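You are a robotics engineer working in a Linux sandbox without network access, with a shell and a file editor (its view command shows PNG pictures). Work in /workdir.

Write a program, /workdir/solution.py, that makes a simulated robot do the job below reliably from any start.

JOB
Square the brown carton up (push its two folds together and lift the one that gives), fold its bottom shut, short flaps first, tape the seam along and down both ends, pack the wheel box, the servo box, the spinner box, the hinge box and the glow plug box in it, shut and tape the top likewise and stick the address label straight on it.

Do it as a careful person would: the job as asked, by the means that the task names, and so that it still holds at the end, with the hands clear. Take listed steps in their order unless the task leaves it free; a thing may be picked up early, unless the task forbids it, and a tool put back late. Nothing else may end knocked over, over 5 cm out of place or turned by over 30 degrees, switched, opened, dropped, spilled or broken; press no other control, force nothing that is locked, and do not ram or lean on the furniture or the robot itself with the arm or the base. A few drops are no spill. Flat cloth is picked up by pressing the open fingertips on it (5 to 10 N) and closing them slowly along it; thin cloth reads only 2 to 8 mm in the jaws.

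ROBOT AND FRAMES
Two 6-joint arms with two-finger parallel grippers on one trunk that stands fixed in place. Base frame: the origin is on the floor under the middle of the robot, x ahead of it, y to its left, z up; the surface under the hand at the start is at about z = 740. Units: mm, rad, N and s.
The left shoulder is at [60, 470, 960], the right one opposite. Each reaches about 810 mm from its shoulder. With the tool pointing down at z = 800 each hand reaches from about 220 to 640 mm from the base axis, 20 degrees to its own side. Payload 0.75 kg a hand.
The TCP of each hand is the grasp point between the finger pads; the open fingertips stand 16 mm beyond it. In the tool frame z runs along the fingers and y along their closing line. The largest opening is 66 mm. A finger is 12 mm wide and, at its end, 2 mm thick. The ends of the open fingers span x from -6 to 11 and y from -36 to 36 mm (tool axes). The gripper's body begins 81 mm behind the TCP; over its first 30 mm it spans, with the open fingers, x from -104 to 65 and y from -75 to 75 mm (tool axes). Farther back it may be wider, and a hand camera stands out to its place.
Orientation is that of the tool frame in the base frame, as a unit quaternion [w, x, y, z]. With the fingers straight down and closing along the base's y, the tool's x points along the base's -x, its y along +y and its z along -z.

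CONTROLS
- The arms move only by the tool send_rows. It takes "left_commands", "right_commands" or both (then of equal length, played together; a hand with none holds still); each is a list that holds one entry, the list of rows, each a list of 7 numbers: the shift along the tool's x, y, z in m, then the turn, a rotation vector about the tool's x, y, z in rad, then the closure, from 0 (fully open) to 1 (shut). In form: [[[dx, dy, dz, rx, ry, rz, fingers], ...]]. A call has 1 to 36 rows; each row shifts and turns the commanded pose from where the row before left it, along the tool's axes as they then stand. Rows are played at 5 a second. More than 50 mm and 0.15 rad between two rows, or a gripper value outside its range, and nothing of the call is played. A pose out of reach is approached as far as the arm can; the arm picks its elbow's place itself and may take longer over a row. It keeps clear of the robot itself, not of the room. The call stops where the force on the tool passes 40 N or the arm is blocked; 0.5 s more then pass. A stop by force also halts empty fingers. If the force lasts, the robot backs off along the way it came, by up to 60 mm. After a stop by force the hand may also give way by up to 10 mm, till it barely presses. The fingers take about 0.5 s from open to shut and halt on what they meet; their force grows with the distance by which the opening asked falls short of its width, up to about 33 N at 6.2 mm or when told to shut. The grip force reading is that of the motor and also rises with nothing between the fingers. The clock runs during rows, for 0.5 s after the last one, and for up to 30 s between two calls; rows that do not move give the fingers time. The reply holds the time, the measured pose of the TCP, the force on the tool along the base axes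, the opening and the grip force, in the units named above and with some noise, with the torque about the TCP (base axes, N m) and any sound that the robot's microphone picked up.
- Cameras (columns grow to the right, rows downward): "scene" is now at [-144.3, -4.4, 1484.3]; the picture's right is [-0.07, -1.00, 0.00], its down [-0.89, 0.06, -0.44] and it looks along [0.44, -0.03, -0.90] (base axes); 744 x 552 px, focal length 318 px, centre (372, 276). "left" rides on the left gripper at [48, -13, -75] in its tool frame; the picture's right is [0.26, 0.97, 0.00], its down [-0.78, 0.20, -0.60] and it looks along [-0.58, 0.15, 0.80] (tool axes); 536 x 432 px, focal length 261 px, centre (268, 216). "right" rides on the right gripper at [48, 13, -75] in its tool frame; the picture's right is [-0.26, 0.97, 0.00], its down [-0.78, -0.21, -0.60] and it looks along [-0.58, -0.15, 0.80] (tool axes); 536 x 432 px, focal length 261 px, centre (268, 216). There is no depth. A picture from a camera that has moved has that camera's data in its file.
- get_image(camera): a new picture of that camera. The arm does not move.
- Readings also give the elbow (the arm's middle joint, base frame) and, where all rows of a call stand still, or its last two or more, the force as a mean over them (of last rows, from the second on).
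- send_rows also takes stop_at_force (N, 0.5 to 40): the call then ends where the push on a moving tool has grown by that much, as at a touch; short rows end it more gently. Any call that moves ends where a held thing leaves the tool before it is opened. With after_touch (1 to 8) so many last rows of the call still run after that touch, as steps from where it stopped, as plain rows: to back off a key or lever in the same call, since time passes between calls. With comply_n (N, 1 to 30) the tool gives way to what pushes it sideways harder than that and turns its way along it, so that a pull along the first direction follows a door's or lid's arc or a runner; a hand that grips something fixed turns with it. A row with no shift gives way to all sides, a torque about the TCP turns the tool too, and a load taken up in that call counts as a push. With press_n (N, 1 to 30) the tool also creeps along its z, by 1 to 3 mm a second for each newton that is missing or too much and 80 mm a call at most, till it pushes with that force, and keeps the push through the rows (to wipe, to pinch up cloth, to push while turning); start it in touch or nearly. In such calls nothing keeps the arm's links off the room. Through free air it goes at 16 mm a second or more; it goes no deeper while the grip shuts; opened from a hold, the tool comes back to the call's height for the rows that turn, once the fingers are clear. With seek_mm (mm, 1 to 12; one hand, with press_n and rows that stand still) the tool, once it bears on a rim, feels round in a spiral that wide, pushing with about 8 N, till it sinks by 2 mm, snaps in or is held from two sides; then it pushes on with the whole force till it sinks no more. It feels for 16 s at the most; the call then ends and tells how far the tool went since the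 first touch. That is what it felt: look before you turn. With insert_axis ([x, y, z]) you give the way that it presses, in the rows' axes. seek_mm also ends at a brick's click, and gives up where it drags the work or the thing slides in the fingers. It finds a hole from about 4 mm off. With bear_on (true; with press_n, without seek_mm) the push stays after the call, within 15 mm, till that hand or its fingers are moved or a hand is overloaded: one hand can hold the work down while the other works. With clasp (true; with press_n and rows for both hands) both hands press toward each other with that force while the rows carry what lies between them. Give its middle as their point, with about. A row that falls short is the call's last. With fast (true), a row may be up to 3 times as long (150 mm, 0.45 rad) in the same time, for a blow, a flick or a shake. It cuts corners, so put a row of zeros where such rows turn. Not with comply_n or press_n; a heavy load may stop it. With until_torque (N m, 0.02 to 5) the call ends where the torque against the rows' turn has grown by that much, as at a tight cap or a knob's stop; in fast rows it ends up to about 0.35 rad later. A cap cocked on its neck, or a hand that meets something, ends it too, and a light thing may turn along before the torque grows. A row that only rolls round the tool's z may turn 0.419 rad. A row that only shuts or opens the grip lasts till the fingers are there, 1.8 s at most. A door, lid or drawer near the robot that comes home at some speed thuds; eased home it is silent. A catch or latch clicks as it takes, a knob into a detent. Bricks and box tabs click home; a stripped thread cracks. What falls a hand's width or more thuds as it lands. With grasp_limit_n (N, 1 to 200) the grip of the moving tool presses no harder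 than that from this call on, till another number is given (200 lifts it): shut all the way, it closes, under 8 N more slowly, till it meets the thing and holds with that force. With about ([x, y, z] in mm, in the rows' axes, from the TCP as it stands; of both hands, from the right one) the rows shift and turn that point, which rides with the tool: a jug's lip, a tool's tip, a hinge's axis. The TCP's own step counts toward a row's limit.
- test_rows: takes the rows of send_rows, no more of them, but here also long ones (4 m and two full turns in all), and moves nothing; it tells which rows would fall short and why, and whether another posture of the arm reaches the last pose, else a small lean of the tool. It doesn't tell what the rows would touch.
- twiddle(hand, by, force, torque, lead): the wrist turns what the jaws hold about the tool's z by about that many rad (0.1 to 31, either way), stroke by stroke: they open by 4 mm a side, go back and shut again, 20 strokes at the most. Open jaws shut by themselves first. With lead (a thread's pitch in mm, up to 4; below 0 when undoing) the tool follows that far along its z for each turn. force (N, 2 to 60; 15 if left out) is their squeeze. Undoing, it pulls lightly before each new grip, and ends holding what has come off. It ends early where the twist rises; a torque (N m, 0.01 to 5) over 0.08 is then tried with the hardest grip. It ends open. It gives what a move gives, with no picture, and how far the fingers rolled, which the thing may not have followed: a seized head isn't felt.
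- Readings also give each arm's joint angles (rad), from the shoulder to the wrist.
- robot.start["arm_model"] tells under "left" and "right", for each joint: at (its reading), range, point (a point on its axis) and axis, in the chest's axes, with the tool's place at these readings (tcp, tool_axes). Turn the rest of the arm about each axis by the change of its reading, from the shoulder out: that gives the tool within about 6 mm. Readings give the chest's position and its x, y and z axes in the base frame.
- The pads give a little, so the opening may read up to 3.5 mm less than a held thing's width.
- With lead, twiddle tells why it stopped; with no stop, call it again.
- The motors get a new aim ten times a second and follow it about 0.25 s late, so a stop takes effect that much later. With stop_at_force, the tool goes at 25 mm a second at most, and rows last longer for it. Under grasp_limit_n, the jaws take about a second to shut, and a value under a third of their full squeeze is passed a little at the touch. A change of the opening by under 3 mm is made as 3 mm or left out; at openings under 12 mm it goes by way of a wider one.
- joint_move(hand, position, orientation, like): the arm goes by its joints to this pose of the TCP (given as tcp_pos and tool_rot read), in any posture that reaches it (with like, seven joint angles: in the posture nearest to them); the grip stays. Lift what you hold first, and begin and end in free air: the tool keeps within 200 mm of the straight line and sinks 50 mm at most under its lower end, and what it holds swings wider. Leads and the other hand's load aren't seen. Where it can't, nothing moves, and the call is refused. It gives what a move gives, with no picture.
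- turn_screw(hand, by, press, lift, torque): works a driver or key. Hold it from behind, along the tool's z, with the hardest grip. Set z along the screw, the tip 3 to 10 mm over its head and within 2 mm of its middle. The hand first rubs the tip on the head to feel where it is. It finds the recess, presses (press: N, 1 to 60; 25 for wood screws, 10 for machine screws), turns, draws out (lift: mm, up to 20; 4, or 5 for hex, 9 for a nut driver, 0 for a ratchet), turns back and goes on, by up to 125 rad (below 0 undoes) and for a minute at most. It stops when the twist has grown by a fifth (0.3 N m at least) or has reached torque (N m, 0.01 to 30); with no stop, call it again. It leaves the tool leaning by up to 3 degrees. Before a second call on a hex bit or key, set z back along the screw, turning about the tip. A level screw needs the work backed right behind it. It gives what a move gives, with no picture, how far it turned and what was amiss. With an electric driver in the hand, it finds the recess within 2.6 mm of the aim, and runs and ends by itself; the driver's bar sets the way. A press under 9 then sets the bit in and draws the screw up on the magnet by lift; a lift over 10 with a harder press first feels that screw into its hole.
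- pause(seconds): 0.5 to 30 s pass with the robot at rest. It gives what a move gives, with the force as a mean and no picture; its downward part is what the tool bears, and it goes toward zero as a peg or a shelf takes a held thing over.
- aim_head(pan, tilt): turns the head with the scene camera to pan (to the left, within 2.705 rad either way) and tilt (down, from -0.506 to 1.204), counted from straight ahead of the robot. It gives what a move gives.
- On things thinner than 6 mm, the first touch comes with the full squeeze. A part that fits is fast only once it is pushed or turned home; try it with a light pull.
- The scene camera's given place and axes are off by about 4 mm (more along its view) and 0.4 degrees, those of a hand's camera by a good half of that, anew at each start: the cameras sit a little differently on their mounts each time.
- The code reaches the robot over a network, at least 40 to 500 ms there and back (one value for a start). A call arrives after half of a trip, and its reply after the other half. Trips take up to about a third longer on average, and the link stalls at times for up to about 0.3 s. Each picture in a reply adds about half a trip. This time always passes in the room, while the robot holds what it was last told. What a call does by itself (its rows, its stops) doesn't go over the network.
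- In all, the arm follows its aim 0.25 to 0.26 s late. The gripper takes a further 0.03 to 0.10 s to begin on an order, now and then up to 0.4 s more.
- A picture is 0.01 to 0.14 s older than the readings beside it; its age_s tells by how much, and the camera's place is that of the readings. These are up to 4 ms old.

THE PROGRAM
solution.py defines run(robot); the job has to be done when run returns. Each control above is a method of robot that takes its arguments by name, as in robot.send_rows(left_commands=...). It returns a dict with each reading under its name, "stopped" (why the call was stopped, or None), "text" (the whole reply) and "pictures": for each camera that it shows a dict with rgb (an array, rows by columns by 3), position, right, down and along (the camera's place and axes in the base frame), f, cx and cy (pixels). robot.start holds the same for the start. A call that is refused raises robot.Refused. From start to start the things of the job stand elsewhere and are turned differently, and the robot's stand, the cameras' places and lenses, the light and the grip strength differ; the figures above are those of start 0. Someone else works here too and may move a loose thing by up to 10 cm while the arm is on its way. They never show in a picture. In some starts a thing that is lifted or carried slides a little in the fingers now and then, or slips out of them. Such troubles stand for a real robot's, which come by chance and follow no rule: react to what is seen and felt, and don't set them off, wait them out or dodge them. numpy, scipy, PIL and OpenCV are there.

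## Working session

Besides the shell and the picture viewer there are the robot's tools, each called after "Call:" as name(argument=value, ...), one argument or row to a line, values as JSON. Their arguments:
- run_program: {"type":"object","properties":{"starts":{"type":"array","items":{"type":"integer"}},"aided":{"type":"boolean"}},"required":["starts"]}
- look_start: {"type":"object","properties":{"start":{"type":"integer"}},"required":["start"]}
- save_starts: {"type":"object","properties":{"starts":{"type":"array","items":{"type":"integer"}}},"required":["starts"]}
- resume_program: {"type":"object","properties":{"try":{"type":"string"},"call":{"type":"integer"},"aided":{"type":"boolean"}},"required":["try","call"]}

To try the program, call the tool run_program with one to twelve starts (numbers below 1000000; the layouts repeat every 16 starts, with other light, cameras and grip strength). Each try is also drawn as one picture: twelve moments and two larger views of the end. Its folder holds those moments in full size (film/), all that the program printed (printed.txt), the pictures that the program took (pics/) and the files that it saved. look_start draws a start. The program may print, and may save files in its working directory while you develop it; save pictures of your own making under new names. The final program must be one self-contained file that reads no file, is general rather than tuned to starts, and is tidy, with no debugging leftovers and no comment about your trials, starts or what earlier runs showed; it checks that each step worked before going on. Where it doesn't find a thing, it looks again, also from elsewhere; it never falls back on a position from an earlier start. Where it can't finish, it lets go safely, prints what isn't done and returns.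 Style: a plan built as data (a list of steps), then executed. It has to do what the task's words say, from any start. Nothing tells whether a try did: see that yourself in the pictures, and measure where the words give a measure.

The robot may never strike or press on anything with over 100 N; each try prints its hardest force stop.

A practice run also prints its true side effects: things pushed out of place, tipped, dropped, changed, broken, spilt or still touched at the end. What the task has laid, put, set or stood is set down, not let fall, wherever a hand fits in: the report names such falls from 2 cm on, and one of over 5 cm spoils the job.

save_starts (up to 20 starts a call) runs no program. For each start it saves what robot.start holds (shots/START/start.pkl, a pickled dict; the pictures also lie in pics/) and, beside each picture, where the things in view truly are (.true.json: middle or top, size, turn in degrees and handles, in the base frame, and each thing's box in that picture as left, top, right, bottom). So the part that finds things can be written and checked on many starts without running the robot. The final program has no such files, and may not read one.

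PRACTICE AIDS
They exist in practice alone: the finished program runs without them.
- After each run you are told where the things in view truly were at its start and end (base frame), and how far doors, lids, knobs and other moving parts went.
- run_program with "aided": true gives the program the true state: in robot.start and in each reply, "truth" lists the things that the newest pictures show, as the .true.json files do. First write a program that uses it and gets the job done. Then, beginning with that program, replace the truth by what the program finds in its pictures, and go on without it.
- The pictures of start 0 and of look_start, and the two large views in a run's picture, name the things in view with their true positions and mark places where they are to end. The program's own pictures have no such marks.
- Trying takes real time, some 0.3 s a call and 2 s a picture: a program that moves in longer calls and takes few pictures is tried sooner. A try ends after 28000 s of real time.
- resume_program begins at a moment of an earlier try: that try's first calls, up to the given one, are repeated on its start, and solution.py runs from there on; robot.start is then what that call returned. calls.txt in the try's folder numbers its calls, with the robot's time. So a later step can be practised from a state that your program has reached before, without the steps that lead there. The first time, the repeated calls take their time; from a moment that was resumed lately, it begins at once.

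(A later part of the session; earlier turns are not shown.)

```bash
cd /workdir && cat src/20_sight.py src/40_cell.py
```

```text
# ---------------------------------------------------------------- pictures

class View:
    """A picture, where its camera truly was, and what stood in its way: balls (centres, radii) and boxes."""

    def __init__(self, picture, arm=None, balls=(np.zeros((0, 3)), np.zeros(0)), screens=(STAND,)):
        self.rgb = np.asarray(picture['rgb'], np.float32)
        self.focal, self.middle = picture['f'], vec(picture['cx'], picture['cy'])
        axes = Rotation.from_matrix(np.column_stack([picture['right'], picture['down'], picture['along']]))
        self.pose = self.told = pose(picture['position'], axes.as_matrix())
        self.arm, self.balls, self.screens = arm, balls, screens
        self.doubtful = np.zeros(self.rgb.shape[:2], np.float32)
        if arm:
            self.joints = arm.joints.copy()
            self.residue = inverse(arm.ideal(arm.joints)) @ arm.read_pose
            self.mount = inverse(arm.read_pose) @ self.told
            self.pose = self.placed(arm.errors)

    def placed(self, errors):
        """The camera's pose under a guess at its errors (those of its arm, if it rides on one)."""
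        if not self.arm:
            return self.told @ pose(errors[:3], rot(errors[3:]))
        mount = pose(self.mount[:3, 3] + errors[12:15], rot(errors[15:18]) @ self.mount[:3, :3])
        return self.arm.true(self.joints, errors) @ self.residue @ mount

    @property
    def eye(self):
        return self.pose[:3, 3]

    def project(self, points, camera=None):
        local = apply(inverse(self.pose if camera is None else camera), points)
        return local[..., :2] / np.maximum(local[..., 2:], 1) * self.focal + self.middle

    def onto(self, pixel, height):
        """The point at some height that shows in a pixel."""
        ray = self.pose[:3, :3] @ np.r_[(pixel - self.middle) / self.focal, 1]
        return self.eye + ray * (height - self.eye[2]) / ray[2]

    def sees(self, points, margin=4):
        """Which points lie inside the picture and are not hidden."""
        pixels = self.project(points)
        inside = ((pixels > margin) & (pixels < vec(*self.rgb.shape[1::-1]) - margin)).all(-1)
        centres, radii = self.balls[0] - self.eye, self.balls[1]
        far = norm(points - self.eye, axis=-1, keepdims=True)
        depth = (points - self.eye) / far @ centres.T
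        square = (centres ** 2).sum(1)
        blocked = (depth > 0) & (depth < far) & (square - depth ** 2 < radii ** 2) & (square > 2 * radii ** 2)
        return inside & ~blocked.any(-1) & ~self.screened(points) & (self.sample(pixels, self.doubtful) < 0.5)

    def screened(self, points):
        hidden = np.zeros(points.shape[:-1], bool)
        for frame, half in self.screens:
            eye = apply(inverse(frame), self.eye)
            rays = apply(inverse(frame), points) - eye + 1e-9
            low, high = (-half - 3 - eye) / rays, (half + 3 - eye) / rays
            enter, leave = np.minimum(low, high).max(-1), np.maximum(low, high).min(-1)
            hidden |= (enter < leave) & (enter > 0) & (enter < 1)
        return hidden

    def sample(self, pixels, image):
        """The image's values at an array of pixel places; zero outside it."""
        places = np.float32(np.clip(pixels - 0.5, -9, 9999)).reshape(1, -1, 2)
        parts = [cv2.remap(image, places[:, i:i + 30000], None, cv2.INTER_LINEAR)[0]
                 for i in range(0, places.shape[1], 30000)]
        return np.concatenate(parts or [image[0, :0]]).reshape(pixels.shape[:-1] + image.shape[2:])

    def at(self, points, image):
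        return self.sample(self.project(points), image)

    def covered_by(self, solids, margin=0):
        """1 for the pixels on which convex solids fall, or within some pixels of them."""
        mask = np.zeros(self.rgb.shape[:2], np.uint8)
        for pixels in np.clip(self.project(solids), -5000, 5000):
            cv2.fillConvexPoly(mask, cv2.convexHull(np.int32(pixels)), 1)
        return cv2.dilate(mask, np.ones((2 * margin + 1,) * 2, np.uint8))

    def profiles(self, pixels, normals, offsets, image):
        """The image along short lines through the pixels, smoothed a little across them."""
        lines = pixels[:, None] + normals[:, None] * offsets[..., None]
        return sum(self.sample(lines + k * normals[:, None, ::-1] * (1, -1), image) for k in (-1, 0, 1)) / 3

    def balance(self, grey):
        """Works out colour measures, given the colour that the bare bench has in this camera."""
        red, green, blue = np.moveaxis(cv2.GaussianBlur(self.rgb, (0, 0), 0.6) / np.float32(grey), 2, 0)
        self.light = (red + green + blue) / 3
        a, b = red - (green + blue) / 2, 0.866 * (green - blue)
        self.hue, self.saturation = deg(np.arctan2(b, a)), np.hypot(a, b) / (self.light + 0.08)
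        return self

    def tint(self, hue, spread, low, high):
        """0 to 1 for each pixel: how far its saturation goes from low to high, if it is near a hue (degrees)."""
        off = np.abs(wrap(self.hue - hue, 360))
        return np.float32(ramp(self.saturation, low, high) * ramp(off, 1.3 * spread, 0.7 * spread))


def ramp(values, low, high):
    return np.clip((values - low) / (high - low), 0, 1)


def peaks(scores, offsets):
    """For each row of scores, the offset of its peak and the score there (zero if the peak is at an end)."""
    rows, best = np.arange(len(scores)), scores.argmax(1)
    k = np.clip(best, 1, len(offsets) - 2)
    a, b, c = (scores[rows, k + d] for d in (-1, 0, 1))
    share = np.clip(0.5 * (a - c) / np.minimum(a - 2 * b + c, -1e-6), -1, 1)
    return offsets[k] + share * (offsets[1] - offsets[0]), np.where(best == k, b, 0)


def grid(xs, ys, z=0):
    return np.array([(x, y, z) for x in xs for y in ys], float)


def on_bench(x, y, yaw):
    return pose((x, y, BENCH), rot_z(yaw))


def plan_of(frame):
    return vec(*frame[:2, 3], yaw_of(frame[:3, 0]))


# ---------------------------------------------------------------- fitting shapes to pictures
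# A shape is an array of convex solids, each given by its corners.

SIGNS = np.array([(x, y, z) for x in (-1, 1) for y in (-1, 1) for z in (-1, 1)], float)


def cuboid(low, high):
    return (vec(*high) + low + SIGNS * (vec(*high) - low)) / 2


def outline(view, shape, count=150):
    """Points along a shape's outline, as weights on its corners, and the outward normals in the picture."""
    pixels = view.project(shape).reshape(-1, 2)
    hulls = [k * len(solid) + cv2.convexHull(np.float32(solid), returnPoints=False).ravel()
             for k, solid in enumerate(pixels.reshape(len(shape), -1, 2))]
    starts, ends = np.concatenate(hulls), np.concatenate([np.roll(hull, -1) for hull in hulls])
    runs = pixels[ends] - pixels[starts]
    lengths = norm(runs, axis=1) + 1e-9
    normals = runs[:, ::-1] * (1, -1) / lengths[:, None]
    spacing = max(1.5, cv2.arcLength(cv2.convexHull(np.float32(pixels)), True) / count)
    counts = np.round(lengths / spacing).astype(int)
    edge = np.repeat(np.arange(len(counts)), counts)
    share = np.concatenate([(np.arange(n) + 0.5) / max(n, 1) for n in counts])
    weights = np.zeros((len(edge), len(pixels)))
    weights[np.arange(len(edge)), starts[edge]], weights[np.arange(len(edge)), ends[edge]] = 1 - share, share
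    beside = view.project(weights @ shape.reshape(-1, 3)) + 0.2 * normals[edge]
    beyond = beside @ normals.T - (pixels[starts] * normals).sum(1)
    firsts = np.cumsum([0] + [len(hull) for hull in hulls[:-1]])
    free = (np.maximum.reduceat(beyond, firsts, axis=1) > 0).all(1)
    return weights[free], normals[edge][free]


def search(view, image, shape, frame, reach, yaws, step):
    """Shifts (by up to reach) and turns a shape's frame to where the image best shows it. Returns frame and score."""
    steps = np.arange(-reach, reach + 1e-6, step)
    shifts = grid(steps, steps)
    best = frame, 0
    for yaw in yaws:
        trial = turned(frame, yaw * Z, frame[:3, 3])
        weights, normals = outline(view, apply(trial, shape), 70)
        points = weights @ apply(trial, shape).reshape(-1, 3)
        out = 1.2 * step * normals @ view.pose[:3, :2].T
        places = points + shifts[:, None]
        falls = view.at(places - out, image) - view.at(places + out, image)
        scores = (falls * ~view.screened(places + out)).mean(1) if len(points) else np.zeros(1)
        if scores.max() > best[1]:
            best = shifted(trial, shifts[scores.argmax()]), scores.max()
    return best


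def edges_in(image):
    """A marker that finds where an image falls off near a shape's outline."""
    def mark(view, shape, reach):
        weights, normals = outline(view, shape)
        seen = view.sees(weights @ shape.reshape(-1, 3))
        weights, normals = weights[seen], normals[seen]
        if not seen.any():
            return weights, normals, normals, 0
        pixels = view.project(weights @ shape.reshape(-1, 3))
        offsets = np.arange(-reach - 2.5, reach + 2.51, 0.5)
        kernel = np.float32([[1, 2, 3, 3, 2, 0, -2, -3, -3, -2, -1]]) / 11
        falls = cv2.filter2D(view.profiles(pixels, normals, offsets, image), -1, kernel)[:, 5:-5]
        shift, fall = peaks(falls - 0.1 * (offsets[5:-5] / reach) ** 2, offsets[5:-5])
        pixels = pixels + normals * shift[:, None]
        inner, outer = (view.sample(pixels + k * normals, view.light) for k in (-3, 3))
        found = (fall > 0.25) & (inner > 0) & (outer > 0)
        return weights[found], normals[found], pixels[found], seen.sum()
    return mark


def adjust(sights, model, guess, spread, reaches):
    """Fits values so that shapes match pictures. A sight is a view and a marker; model(values) gives a camera pose
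    and a shape for each. Returns the values and, for each sight, how many marks agree and how many were in sight."""
    steps = np.zeros(len(guess))
    for reach in reaches:
        marks = []
        for (view, marker), (camera, shape) in zip(sights, model(guess + steps * spread)):
            view.pose = camera
            marks.append(marker(view, shape, reach))

        def misses(trial):
            placed = model(guess + trial * spread)
            return [((view.project(weights @ shape.reshape(-1, 3), camera) - pixels) * normals).sum(1)
                    for (view, _), (camera, shape), (weights, normals, pixels, _) in zip(sights, placed, marks)]

        def softened(trial):
            miss, scale = np.concatenate(misses(trial)), max(0.8, reach / 5)
            return np.r_[np.sign(miss) * scale * np.sqrt(np.log1p((miss / scale) ** 2)), 1.5 * trial]

        steps = least_squares(softened, steps, max_nfev=6).x
    return guess + steps * spread, np.array([((np.abs(miss) < 1.5).sum(), mark[3])
                                             for miss, mark in zip(misses(steps), marks)])


def fit(pictures, shape, guess, spread, reaches=(8, 5, 3, 3)):
    """Fits the values of a shape to (view, image) pairs. Returns them and the share of its outline borne out."""
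    def model(values):
        solids = shape(values)
        return [(view.pose, solids) for view, _ in pictures]

    sights = [(view, edges_in(image)) for view, image in pictures]
    values, counts = adjust(sights, model, vec(*guess), vec(*spread), reaches)
    return values, counts[:, 0].sum() / max(30, counts[:, 1].sum())


# ---------------------------------------------------------------- the carton
# Its frame lies in the middle of the walls: x along the seam, z toward the flaps that are worked on.

LENGTH, WIDTH, CARD = 220.0, 150.0, 3.5
LONG_HINGE, SHORT_HINGE, FLAP = 51.0, 47.0, 75.0
LYING = np.column_stack([Y, -Z, -X])
FLAT = rad(2)


def carton_shape(corner=PI / 2, upper=(0, 0, 0, 0), lower=(0, 0, 0, 0)):
    """Walls and flaps (on the sides +y, -x, -y, +x), each flap folded inward by its angle."""
    long, short = LENGTH * X, WIDTH * heading(corner)
    corners = np.array([long + short, short - long, -long - short, long - short]) / 2
    slabs = []
    for k in range(4):
        a, b = corners[k], corners[(k + 1) % 4]
        along, hinge = unit(b - a), SHORT_HINGE if k % 2 else LONG_HINGE
        out = vec(along[1], -along[0], 0)
        slabs.append((a - hinge * Z, b - a, 2 * hinge * Z, CARD * out))
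        for up, angle in ((Z, upper[k]), (-Z, lower[k])):
            c, s = np.cos(angle), np.sin(angle)
            slabs.append((a + hinge * up + 2 * along, b - a - 4 * along, FLAP * (c * up - s * out),
                          CARD * (c * out + s * up)))
    slabs = np.array(slabs)
    return slabs[:, :1] + (SIGNS + 1) / 2 @ slabs[:, 1:]


def lying(x, y, yaw, corner):
    """The frame of the carton as it lies on its front wall, bottom flaps toward the robot."""
    return on_bench(x, y, yaw) @ pose((CARD + WIDTH / 2 * np.sin(corner)) * Z, LYING)


def cardlike(view):
    return view.tint(35, 22, 0.08, 0.3) * np.float32(ramp(view.saturation, 0.92, 0.72))


class Carton:
    """A state of the carton: its stance ('lying', 'bottom up' or 'upright'), its place (x, y, yaw), the angle at its
    corners, and how far the flaps at its upper end are folded inward."""

    def __init__(self, stance, plan, corner=PI / 2, flaps=(0, 0, 0, 0)):
        self.stance, self.plan, self.corner, self.flaps = stance, vec(*plan), corner, vec(*flaps)
        self.base = on_bench(*plan)
        height = LONG_HINGE + (1 if stance == 'upright' else FLAP)
        self.frame = lying(*plan, corner) if stance == 'lying' else shifted(self.base, height * Z)
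        self.solids = carton_shape(corner, flaps, [PI / 2 if stance == 'upright' else 0] * 4)
        self.shape = apply(self.frame, self.solids)
        self.support = 0

    def but(self, **changes):
        return Carton(**{'stance': self.stance, 'plan': self.plan, 'corner': self.corner, 'flaps': self.flaps, **changes})

    @property
    def bounds(self):
        return block(self.solids.min((0, 1)), self.solids.max((0, 1)), self.frame)

    def fitted(self, view):
        """The like state that fits a picture best, with the share of its outline that the picture bears out."""
        def state(values):
            return Carton(self.stance, values[:3], values[3], values[4:])

        give = [0.002] * 5 if self.corner <= FLAT else [0.15] + [0.03] * 4 if self.stance == 'lying' else [0.08] + [0.25] * 4
        values, support = fit([(view, cardlike(view))], lambda v: state(v).shape,
                              np.r_[self.plan, self.corner, self.flaps], [15, 15, 0.15] + give, (10, 6, 4, 3))
        found = state(values).but(corner=self.corner) if self.corner <= FLAT else state(values)
        found.support = support
        return found

    def sought(self, view):
        """The same, for a carton that may have been moved."""
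        rough, _ = search(view, cv2.blur(cardlike(view), (5, 5)), apply(inverse(self.base), self.shape), self.base,
                          140, rad(np.arange(-48, 49, 6)), 7)
        return self.but(plan=plan_of(rough)).fitted(view)


def find_carton(view, likely):
    """The carton's state in a picture, given the states that it is likely to be in, or None."""
    found = max((guess.fitted(view) for guess in likely), key=lambda state: state.support)
    if found.support < 0.75:
        found = max([found] + [guess.sought(view) for guess in likely], key=lambda state: state.support)
    return found if found.support > 0.6 else None


# ---------------------------------------------------------------- the mat, by which all cameras are calibrated

MAT_HALF, LINE_HALF = vec(142, 207, 0), vec(140.7, 205.7, 0)
MAT = cuboid(-MAT_HALF, MAT_HALF)[None]
LINE = np.vstack([grid((-1, 1), np.linspace(-0.96, 0.96, 44)), grid(np.linspace(-0.95, 0.95, 30), (-1, 1))])
ARM_ERRORS = np.r_[0.02, 0.015, 0.015, 0.05, 0.04, 0.04, [4] * 3, [0.004] * 3, [2] * 3, [0.003] * 3]
HEAD_ERRORS = vec(4, 4, 7, 0.006, 0.006, 0.006)


def bluish(view):
    return view.tint(215, 40, 0.1, 0.3)


def white_line(view, points, reach):
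    """A marker that finds the mat's white line near the points where it is expected."""
    inward = -np.trunc(LINE) @ rot_z(yaw_of(points[1] - points[0]) - PI / 2).T
    pixels = view.project(points)
    runs = view.project(points + np.cross(inward, Z)) - pixels
    normals = runs[:, ::-1] * (1, -1) / (norm(runs, axis=1, keepdims=True) + 1e-9)
    scale = ((view.project(points + inward) - pixels) * normals).sum(1, keepdims=True)
    normals, beside = normals * np.sign(scale), np.maximum(2, 2.5 * np.abs(scale))
    offsets = np.arange(-reach, reach + 0.1, 0.5)
    on, inner, outer = (view.profiles(pixels, normals, offsets + k * beside, view.light) for k in (0, 1, -1))
    on_mat = view.profiles(pixels, normals, offsets + 1.6 * beside, bluish(view)) > 0.5
    shift, height = peaks((2 * on - inner - outer) / (on + 0.05) * on_mat * (on > np.maximum(inner, outer)), offsets)
    seen = view.sees(points, -reach)
    found = (height > 0.15) & seen
    return np.eye(len(points))[found], normals[found], (pixels + normals * shift[:, None])[found], seen.sum()


def bench_grey(views):
    """The colour of the bare bench in some views of one camera."""
    spots = grid(range(250, 600, 12), range(-650, 500, 12), BENCH)
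    colours = np.vstack([view.at(spots, view.rgb)[view.sees(spots)] for view in views])
    colours = colours[np.ptp(colours, axis=1) < 0.2 * colours.mean(1)]
    if len(colours) < 30:
        raise Trouble('a camera does not see the bench')
    light = colours.mean(1)
    return colours[(light >= np.percentile(light, 45)) & (light <= np.percentile(light, 75))].mean(0)


def find_mat(view):
    """The mat's rough frame in a picture of the head camera."""
    covered = np.maximum(bluish(view), 0.5 * cardlike(view))
    rough, _ = search(view, cv2.blur(covered, (5, 5)), MAT, on_bench(440, -80, 0), 220, rad(np.arange(-12, 13, 3)), 7)
    plan, support = fit([(view, bluish(view))], lambda p: apply(on_bench(*p), MAT), plan_of(rough), (30, 30, 0.1))
    if support < 0.15:
        raise Trouble('the packing mat is not to be seen')
    return on_bench(*plan)


def calibrate(views, mat, flat):
    """Fits the errors of all cameras and both arms so that the mat's line and the flat carton fall where the views
    show them. Returns the mat's frame, the errors by camera, and by camera how many marks agree."""
    shape, names = carton_shape(FLAT), [view.arm.side if view.arm else 'scene' for view in views]

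    def split(values):
        return {'scene': values[6:12], 'left': values[12:30], 'right': values[30:]}

    def model(values):
        line, carton = apply(on_bench(*values[:3]), LINE * LINE_HALF), apply(lying(*values[3:6], FLAT), shape)
        cameras = [view.placed(split(values)[name]) for view, name in zip(views, names)]
        return [(camera, part) for camera in cameras for part in (line, carton)]

    sights = [(view, marker) for view in views for marker in (white_line, edges_in(cardlike(view)))]
    values, counts = adjust(sights, model, np.r_[plan_of(mat), flat, np.zeros(42)],
                            np.r_[[10, 10, 0.02] * 2, HEAD_ERRORS, ARM_ERRORS, ARM_ERRORS], (32, 20, 10, 5, 3))
    agreeing = {name: counts[np.repeat(names, 2) == name, 0].sum() for name in set(names)}
    return on_bench(*values[:3]), split(values), agreeing
# ---------------------------------------------------------------- the robot with what it knows of the bench

HEAD_PAN, HEAD_TILT = -0.1, 0.9
FRONT_EDGE, LEFT_EDGE, LEAFLET_FOOT = -170, 595, 145  # in the mat's frame

# From where (x, y, z) a hand's camera looks at which point (x, y) of the mat, y toward the arm's own side, and
# the camera's roll in degrees. They differ so that every joint's zero shows.
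OUTLOOKS = [(-110, 150, 290, 30, 50, -160), (-180, 330, 310, -90, 200, -140), (-40, 340, 230, -90, 90, -70),
            (-170, 190, 240, -10, 80, -50), (-130, 190, 280, -40, 190, 50), (-110, 120, 300, -50, 30, 80),
            (-170, 350, 270, 10, 200, 70), (-30, 380, 280, 10, 30, 120)]


class Cell(Body):
    """Looks for the things of the job and remembers where they are."""

    def __init__(self, robot):
        super().__init__(robot)
        self.mounts = {arm: View(robot.start['pictures'][arm.side], arm).mount for arm in self.arms}
        self.head_errors = np.zeros(6)
        self.greys = {}
        self.doubtful = self.mat = self.carton = self.gun = self.gun_place = self.label = self.label_on_top = None
        self.boxes = {}  # those on the bench: frame and size as they lie
        self.attempt = 0  # how often the present step has failed

    @property
    def taping_place(self):
        """Where the right arm can run the gun over the carton, clear of the leaflet and of the bench's front edge."""
        return vec(np.clip(380, self.mat[0, 3] - 85, self.mat[0, 3] - 20), -90, rad(135))

    @property
    def packing_place(self):
        """Where the left arm can reach all over the carton's floor."""
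        x, shoulder = np.clip(355, self.mat[0, 3] - 85, self.mat[0, 3] - 20), self.left.shoulder
        return vec(x, shoulder[1] - np.sqrt(540 ** 2 - (x - shoulder[0]) ** 2), rad(67))

    def leaflet(self, thickness):
        return block((0, -210, 0), (thickness, 210, 320), self.mat @ pose((LEAFLET_FOOT, 20, 0), rot_y(0.42)))

    def surroundings(self):
        known = super().surroundings()
        if self.mat is not None:
            known['leaflet'] = self.leaflet(80)
            known['wall'] = block((275, -1500, 0), (600, 1500, 1500), self.mat)
            known['side table'] = block((-400, -1400, 0), (300, -660, 110), self.mat)
        if self.carton:
            known['carton'] = self.carton.bounds
        if self.gun is not None and self.right.held != 'tape gun':
            known['gun handle'] = block((-58, -12, -GUN_HEIGHT), (80, 12, 18), self.gun)
            known['gun head'] = block((76, -46, -GUN_HEIGHT), (250, 82, 27), self.gun)
        if self.label is not None:
            known['feeder'] = block(FEEDER[0, 0], FEEDER[0, -1], self.label)
            known['label'] = block(-LABEL_HALF - Z, LABEL_HALF + Z, self.label)
        for name, (frame, lie) in self.boxes.items():
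            if name != self.left.held:
                known[name] = block(lie * (-0.5, -0.5, 0), lie * (0.5, 0.5, 1), frame)
        return known

    def look(self, arm=None):
        """A view from an arm's camera, or from the head."""
        camera, self.trail = arm.side if arm else 'scene', []
        picture = self.call('get_image', camera=camera)['pictures'][camera]
        centres, radii = zip(*(each.balls(each.joints) for each in self.arms))
        view = View(picture, arm, (np.vstack(centres), np.concatenate(radii)))
        if self.mat is not None:
            view.screens = (STAND, self.leaflet(20))
        if not arm:
            view.pose = view.placed(self.head_errors)
            view.doubtful = view.doubtful if self.doubtful is None else self.doubtful
        return view.balance(self.greys[camera]) if camera in self.greys else view

    def camera_at(self, arm, eye, target, roll):
        """The tool pose from which the hand's camera looks at a target."""
        return pose(eye, tool_axes(target - eye, y=heading(roll))) @ inverse(self.mounts[arm])

    def park(self, *arms):
        """Takes empty hands up and to the sides, out of the head's view of the bench."""
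        spots = {arm: [pose((330, -arm.sign * 420, 1080), tool_axes(-Z, x=x)) for x in (-X, arm.sign * Y, X)]
                 for arm in arms or self.arms if not arm.held and gap(arm.goal, pose((330, -arm.sign * 420, 1080)))[0] > 5}
        self.visit(spots)

    def hands_are_clear(self):
        return all(not arm.held and min(self.gaps(arm, arm.joints[None], None, self.obstacles(), ()).values()) > 30
                   for arm in self.arms)

    def find(self, name, finder, arm, near):
        """What a finder makes of the head's view; failing that, with the hands out of the way; failing that, of an
        arm's views from several sides of a point."""
        def views():
            yield self.look()
            self.park()
            yield self.look()
            toward = yaw_of(arm.shoulder - near)
            for turn in (0, 0.8, -0.8):
                eye = near + 130 * heading(toward + turn) + 300 * Z
                if not arm.held and self.visit({arm: [self.camera_at(arm, eye, near, toward + turn + roll)
                                                      for roll in (PI, 2, -2, 0)]}, {arm: FULL_OPENING}):
                    yield self.look(arm)

        for view in views():
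            found = finder(view)
            if found is not None:
                return found
        raise Trouble(f'the {name} is not to be seen')

    def see_carton(self, *others):
        """Finds the carton, which is about as it is taken to be, or in one of some other states."""
        self.carton = self.find('carton', lambda view: find_carton(view, (self.carton, *others)),
                                self.right, self.carton.base[:3, 3])
        return self.carton

    def carton_stays(self):
        """Whether the carton is still where it was last seen; if not, it is found again."""
        seen = self.carton.fitted(self.look())
        distance, angle = gap(seen.frame, self.carton.frame)
        if seen.support > 0.55 and distance < 7 and angle < 0.07:
            return True
        self.park()
        self.see_carton()
        return False

    def box_in(self, view, name, region):
        if self.carton:
            view.doubtful = np.maximum(view.doubtful, view.covered_by(self.carton.shape, 3))
        return find_box(view, name, region, self.mat)

    def see_box(self, name, view=None):
        region = self.mat @ pose((60, 200, 0)), (260, 420)
        self.boxes[name] = (view and self.box_in(view, name, region)) or self.find(
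            name, lambda seen: self.box_in(seen, name, region), self.left, apply(self.mat, (0, 380, 0)))

    def see_gun(self):
        def anywhere(view):
            found = (find_gun(view, (self.mat @ pose((60, y, 0)), (230, 170))) for y in (-440, -600, -250, -60))
            return next((frame for frame in found if frame is not None), None)

        self.gun = self.find('tape gun', anywhere, self.right, apply(self.mat, (90, -440, 0)))

    def see_label(self):
        region = self.mat @ pose((120, -320, 0)), (170, 100)
        self.label = self.find('label', lambda view: find_label(view, region), self.right, region[0][:3, 3])

    def approach(self, action, stays=None, **details):
        """Swings to the start of the best ways and looks whether the thing to be handled (the carton, unless another
        look is given) stays where it was. Plans anew if not. Returns the ways, with their runs brought up to date."""
        for _ in range(3):
            ways, self.trail = self.choose(action, **details), []
            self.swing(ways, dict.fromkeys(ways, action.width))
            if (stays or self.carton_stays)():
                return {arm: way._replace(run=action.make(self, arm, **way.option)) for arm, way in ways.items()}
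        raise Trouble(f'the {action.touched[0]} keeps turning up elsewhere')


def survey(cell):
    """Finds the mat and the flat carton, and calibrates the cameras and arms by them."""
    for arm in cell.arms:
        cell.anchor(arm)
    cell.call('aim_head', pan=HEAD_PAN, tilt=HEAD_TILT)
    cell.park()
    scene = cell.look()
    cell.greys['scene'] = bench_grey([scene])
    cell.mat = find_mat(scene.balance(cell.greys['scene']))
    cell.carton = Carton('lying', plan_of(cell.mat), FLAT)
    if cell.carton.sought(scene).support < 0.5:
        raise Trouble('the flat carton is not to be seen')
    cell.carton = cell.carton.sought(scene)
    views = []
    for x, y, z, to_x, to_y, roll in OUTLOOKS:
        x = max(x, 235 - cell.mat[0, 3])  # nearer than that, a hand would meet its own shoulder
        spots = {arm: [cell.camera_at(arm, apply(cell.mat, (x, -arm.sign * y, z)),
                                      apply(cell.mat, (to_x, -arm.sign * to_y, 0)), -arm.sign * rad(roll))]
                 for arm in cell.arms}
        views += [cell.look(arm) for arm in cell.visit(spots)]
    for arm in cell.arms:
        cell.greys[arm.side] = bench_grey([view for view in views if view.arm is arm])
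    views = [scene] + [view.balance(cell.greys[view.arm.side]) for view in views]
    cell.mat, errors, agreeing = calibrate(views, cell.mat, cell.carton.plan)
    if agreeing['scene'] < 80 or min(agreeing[arm.side] for arm in cell.arms) < 400:
        raise Trouble('the cameras do not agree on the mat')
    cell.head_errors = errors['scene']
    for arm in cell.arms:
        arm.errors = errors[arm.side]
    cell.park()


def find_things(cell):
    """Finds the things of the job, and notes what else looks like card to the head."""
    scene = cell.look()
    cell.see_carton()
    for name in BOXES:
        cell.see_box(name, scene)
    cell.see_gun()
    cell.gun_place = cell.gun
    cell.see_label()
    drawings = (cardlike(scene) > 0.3) & (scene.covered_by(cell.carton.shape, 4) == 0)
    drawings &= scene.covered_by(apply(cell.leaflet(20)[0], SIGNS * cell.leaflet(20)[1])[None]) > 0
    cell.doubtful = np.float32(cv2.dilate(np.uint8(drawings), np.ones((7, 7), np.uint8)))
```

```bash
cd /workdir && cat src/70_boxes.py src/90_plan.py
```

```text
# ---------------------------------------------------------------- the boxes

# Where each box goes: along the seam, and on which side of it. The tall ones stay clear of the short flaps' sweep.
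SLOTS = {'wheel box': (64, 1), 'servo box': (3, 1), 'spinner box': (8, -1), 'hinge box': (-62, 1),
         'glow plug box': (-62, -1)}


def across(lie, quarter):
    return lie[1 - quarter % 2]


def box_grasp(lie, quarter=0, pitch=17, skew=0, roll=0):
    """The tool's pose in a box's frame: turned by some quarters, pitched about the closing line, and askew."""
    lowest = 3.5 + 8.5 * np.sin(rad(pitch)) + (across(lie, quarter) / 2 + 10) * np.sin(rad(abs(roll)))
    height = max(lie[2] - 20, lowest)
    ahead = 10 if lie[0] > 80 else (lie[2] - height) / 2 * np.tan(rad(pitch - 17))
    axes = rot_z(rad(skew)) @ rot_x(rad(roll)) @ tool_axes((-np.sin(rad(pitch)), 0, -np.cos(rad(pitch))), x=X)
    return pose(axes=rot_z(quarter * PI / 2)) @ tool_at(vec(-ahead, 0, height), axes, TIP)


@motion('left', 60, quarter=(0, 2))
def grasp_of_a_box(cell, _, name, **grasp):
    """From where the hand looks at a box, where it grasps it, and the box lifted over its neighbours."""
    frame, lie = cell.boxes[name]
    if across(lie, grasp['quarter']) + 7 * bool(grasp.get('skew')) > 59:
        return []
    at = frame @ box_grasp(lie, **grasp)
    return [shifted(at, -85 * at[:3, 2]), shifted(at, -40 * at[:3, 2]), at, shifted(at, 50 * Z)]


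@motion('left', 60, quarter=(0, 2, 1, 3), pitch=(17, 30, 40), skew=(0, 18, -18), roll=(0, 14, -14))
def carrying_aside(cell, arm, name, spot, quarter, pitch, skew, roll):
    lie = cell.boxes[name][1]
    run = grasp_of_a_box.make(cell, arm, name, quarter=quarter, pitch=pitch, skew=skew, roll=roll)
    down = spot @ shifted(box_grasp(lie, quarter, pitch), np.sin(rad(abs(roll))) * across(lie, quarter) / 2 * Z)
    return run and run + [shifted(down, 50 * Z), down, shifted(down, -70 * down[:3, 2])]


@motion('left', 50, ('carton', 'bench'))
def lowering_into_the_carton(cell, _, name, lie):
    along, side = SLOTS[name]
    base, lean = cell.carton.base, np.sign(along) * rad(15) * (abs(along) > 30)
    slot = base @ pose((along, side * (21 if lie[0] > 80 else 35), 7 if lean else 5), rot_z(-side * PI / 2))
    slot = turned(slot, -lean * base[:3, 1], apply(base, (along - np.sign(along) * lie[1] / 2, 0, 7)))
    down = slot @ box_grasp(lie)
    return [base @ pose((0.3 * along, 15, 222), tool_axes(-Z, x=-side * Y)), shifted(down, -85 * down[:3, 2]),
            shifted(down, -40 * down[:3, 2]), down]


def at_box(cell, action, name):
    """A motion as it applies to one box."""
    return action._replace(width=cell.boxes[name][1][1] + 16, touched=(name,))


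def can_be_taken(cell, name, frame, options=grasp_of_a_box.options):
    """Whether a box that lies there can be taken beside the open carton: as packing needs it, or by other grasps."""
    packing = Carton('upright', cell.packing_place, flaps=rad([-50, 0, -50, 0]))
    supposed = cell.supposing(boxes={**cell.boxes, name: (frame, cell.boxes[name][1])},
                              carton=cell.carton if cell.carton.stance == 'upright' else packing)
    return supposed.weigh(at_box(cell, grasp_of_a_box, name)._replace(options=options), name=name)[0] < 13


def pick_box(cell, action, name):
    """Grasps a box in the best way of a motion that begins with its grasp. Returns that way."""
    arm = cell.left

    def box_stays():
        before, lie = cell.boxes[name]
        found = cell.box_in(cell.look(arm), name, (before, (130, 130)))
        if found and np.array_equal(found[1], lie):
            cell.boxes[name] = found
        else:
            cell.see_box(name)
        frame, now = cell.boxes[name]
        turn = wrap(plan_of(frame)[2] - plan_of(before)[2], PI)
        cell.boxes[name] = on_bench(*frame[:2, 3], plan_of(before)[2] + turn), now
        return norm(frame[:2, 3] - before[:2, 3]) < 14 and abs(turn) < 0.2 and np.array_equal(now, lie)

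    way = cell.approach(at_box(cell, action, name), box_stays, name=name)[arm]
    width = across(cell.boxes[name][1], way.option['quarter'])
    cell.move({arm: way.run[1]}, widths={arm: width + 20})
    cell.settle(arm)
    cell.move({arm: way.run[2]}, speed=60, dwell=1)
    cell.pinch(name, {arm: width - 2}, 5)
    frame, lie = cell.boxes[name]
    arm.hold(name, inverse(frame) @ way.run[2], [(0, 0, lie[2] / 2, norm(lie[:2]) / 2)],
             [shifted(way.run[2], 120 * Z), way.run[3], way.run[2], way.run[0]])
    return way


def set_down(cell):
    """Opens the left hand's fingers a little. Returns whether its box was still between them."""
    arm = cell.left
    held = arm.width > arm.girth - 6
    cell.grip({arm: arm.girth + 9})
    arm.hold(None)
    return held


def room_needed(cell, carton):
    """Balls (centres, radii) that cover where the carton will stand, and where the left hand goes to square it up."""
    taping, packing = on_bench(*cell.taping_place), on_bench(*cell.packing_place)
    centres = np.vstack([apply(taping, [(0, 0, 20)]), apply(packing, grid((-55, 0, 55), (-20, 20), 20))])
    radii = vec(160, *[105] * 6)
    if carton.stance == 'lying':
        track = cell.supposing(boxes={}, carton=carton).choose(push_on_the_folds)[cell.left].track
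        hand, sizes = cell.left.balls(track, 0)
        edge = apply(carton.base, grid(np.linspace(-110, 110, 9), [(LENGTH + WIDTH) / 2 - 15], 10))
        centres, radii = np.vstack([centres, edge, *hand]), np.r_[radii, [28] * 9, np.tile(sizes + 8, len(hand))]
    return centres, radii


def keeps_out(lie, frame, room):
    return (box_distance(*block(lie * (-0.5, -0.5, 0), lie * (0.5, 0.5, 1), frame), room[0]) > room[1]).all()


def may_stay(cell, name, room):
    frame, lie = cell.boxes[name]
    return keeps_out(lie, frame, room) and can_be_taken(cell, name, frame, carrying_aside.options)


def free_spots(cell, name, room, count=5):
    """The nearest frames to which a box can be moved."""
    (frame, lie), shoulder = cell.boxes[name], cell.left.shoulder
    places = apply(cell.mat, grid(np.arange(FRONT_EDGE + 45, 160, 22), np.arange(LEFT_EDGE - 45, 200, -22), 10))
    reach = norm((places - shoulder)[:, :2], axis=1)
    gaps = np.min([box_distance(*box, places) for box in cell.obstacles('bench', name).values()], axis=0)
    usable = (reach > 230) & (reach < 540) & (gaps > lie[1] / 2 + 30) & (gaps > lie[0] / 2 + 12)
    effort = norm(places - frame[:3, 3], axis=1) + 3 * np.maximum(0, lie[0] / 2 + 40 - gaps)
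    spots = []
    for place in places[usable][np.argsort(effort[usable])]:
        spot = on_bench(*place[:2], plan_of(frame)[2] + yaw_of(place - shoulder) - yaw_of(frame[:3, 3] - shoulder))
        if (all(gap(spot, other)[0] > 40 for other in spots) and keeps_out(lie, shifted(spot, -12 * Y), room)
                and can_be_taken(cell, name, shifted(spot, -12 * Y))):
            spots.append(spot)
        if len(spots) == count:
            break
    return spots


def move_aside(cell, name, room):
    arm = cell.left
    way = pick_box(cell, carrying_aside._replace(shared=choices(spot=free_spots(cell, name, room))), name)
    cell.move({arm: way.run[3]}, speed=100)
    cell.make_sure_of(arm)
    cell.move({arm: way.run[4:6]}, speed=[150, 60], dwell=1)
    held = set_down(cell)
    cell.move({arm: way.run[6]})
    if not held:
        raise Trouble(f'the {name} has slipped out of the fingers')
    cell.boxes[name] = way.option['spot'], cell.boxes[name][1]


def make_room(cell):
    """Moves aside the boxes that are in the way of the carton or would be out of reach behind it, and the flat carton
    if a hand has no room beside it."""
    nudge = needed_nudge(cell)
    room = room_needed(cell, nudged(cell.carton, **nudge) if nudge else cell.carton)
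    for name in sorted(cell.boxes, key=lambda name: cell.boxes[name][0][1, 3]):
        if not may_stay(cell, name, room):
            move_aside(cell, name, room)
    if nudge:
        nudge_carton(cell, nudge)


def has_room(cell):
    cell.park()
    view = cell.look()
    for name in cell.boxes:
        cell.see_box(name, view)
    if needed_nudge(cell):
        return False
    centres, radii = room_needed(cell, cell.carton)
    return all(may_stay(cell, name, (centres, radii - 8)) for name in cell.boxes)


def pack(cell, name):
    arm = cell.left
    cell.park(cell.right)
    if not arm.held:
        if not can_be_taken(cell, name, cell.boxes[name][0]):
            move_aside(cell, name, room_needed(cell, cell.carton))
        pick_box(cell, grasp_of_a_box, name)
        cell.move({arm: arm.way_back[0]})
        cell.make_sure_of(arm)
    cell.see_carton()
    way = cell.approach(lowering_into_the_carton, name=name, lie=cell.boxes[name][1])[arm]
    cell.make_sure_of(arm)
    cell.move({arm: way.run[1:]}, speed=[150, 120, 50], dwell=1)
    set_down(cell)
    cell.move({arm: way.run[2::-1]})
    del cell.boxes[name]
    cell.look(arm)


def is_packed(cell, name):
    """Whether the box was set down in the carton; if not, it is found again."""
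    if name in cell.boxes and not cell.left.held:
        cell.see_box(name)
    return name not in cell.boxes
# ---------------------------------------------------------------- the plan

Step = namedtuple('Step', 'name act check details needed', defaults=[(), True])
TRIES = 3


def closing(end, deepest, hold):
    return [Step(f'fold the short {end} flaps', fold_short_flaps, short_flaps_are_in, (deepest, hold)),
            Step(f'fold the long {end} flaps', fold_long_flaps, long_flaps_are_in),
            Step(f'take the tape gun for the {end}', take_gun, holds_gun),
            Step(f'tape the {end}', tape_seam, is_taped),
            Step(f'put the tape gun back after the {end}', return_gun, gun_is_back, needed=False),
            Step(f"make sure of the {end} tape's hidden end", mend_tape, hidden_end_is_taped)]


PLAN = [Step('survey the bench', survey, lambda cell: cell.head_errors.any()),
        Step('find the things', find_things, lambda cell: cell.doubtful is not None),
        Step('make room for the carton', make_room, has_room),
        Step('square the carton up', square_up, is_squared),
        Step('stand it bottom up', stand_up, is_stood_up),
        *closing('bottom', 172, 6),
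        Step('turn the carton over', turn_over, is_upright),
        Step('spread its long flaps', spread_long_flaps, long_flaps_are_out),
        *(Step(f'pack the {name}', pack, is_packed, (name,)) for name in SLOTS),
        Step('bring the carton back for taping', bring_to_taping, is_at_taping),
        *closing('top', 155, 20),
        Step('take the label', take_label, holds_label),
        Step('stick it on', stick_label, label_is_on),
        Step('take the hands clear', Cell.park, Cell.hands_are_clear)]


def carry_out(cell, step):
    """Does a step and checks it, a few times if need be. Returns what was amiss in the end, or None."""
    for cell.attempt in range(TRIES):
        amiss = 'it has not worked'
        try:
            try:
                step.act(cell, *step.details)
            except Trouble as trouble:
                amiss = str(trouble)
                if isinstance(trouble, Mishap):
                    cell.retrace()
                elif isinstance(trouble, Slip):
                    cell.withdraw()
            if step.check(cell, *step.details):
                return None
        except Trouble as trouble:
            amiss = str(trouble)
    return amiss


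def let_go(cell):
    """Puts back what the hands hold and takes them clear, as far as that can be done."""
    for arm in cell.arms:
        try:
            if arm.held:
                cell.put_back(arm)
            cell.park(arm)
        except Trouble as trouble:
            print(f'The {arm.side} hand could not be taken clear: {trouble}.')


def run(robot):
    cell = Cell(robot)
    for number, step in enumerate(PLAN):
        amiss = carry_out(cell, step)
        if amiss:
            let_go(cell)
            print(f'Could not {step.name}: {amiss}.')
        if amiss and (step.needed or any(arm.held for arm in cell.arms)):
            print('Not done:', '; '.join(step.name for step in PLAN[number:]))
            return
```

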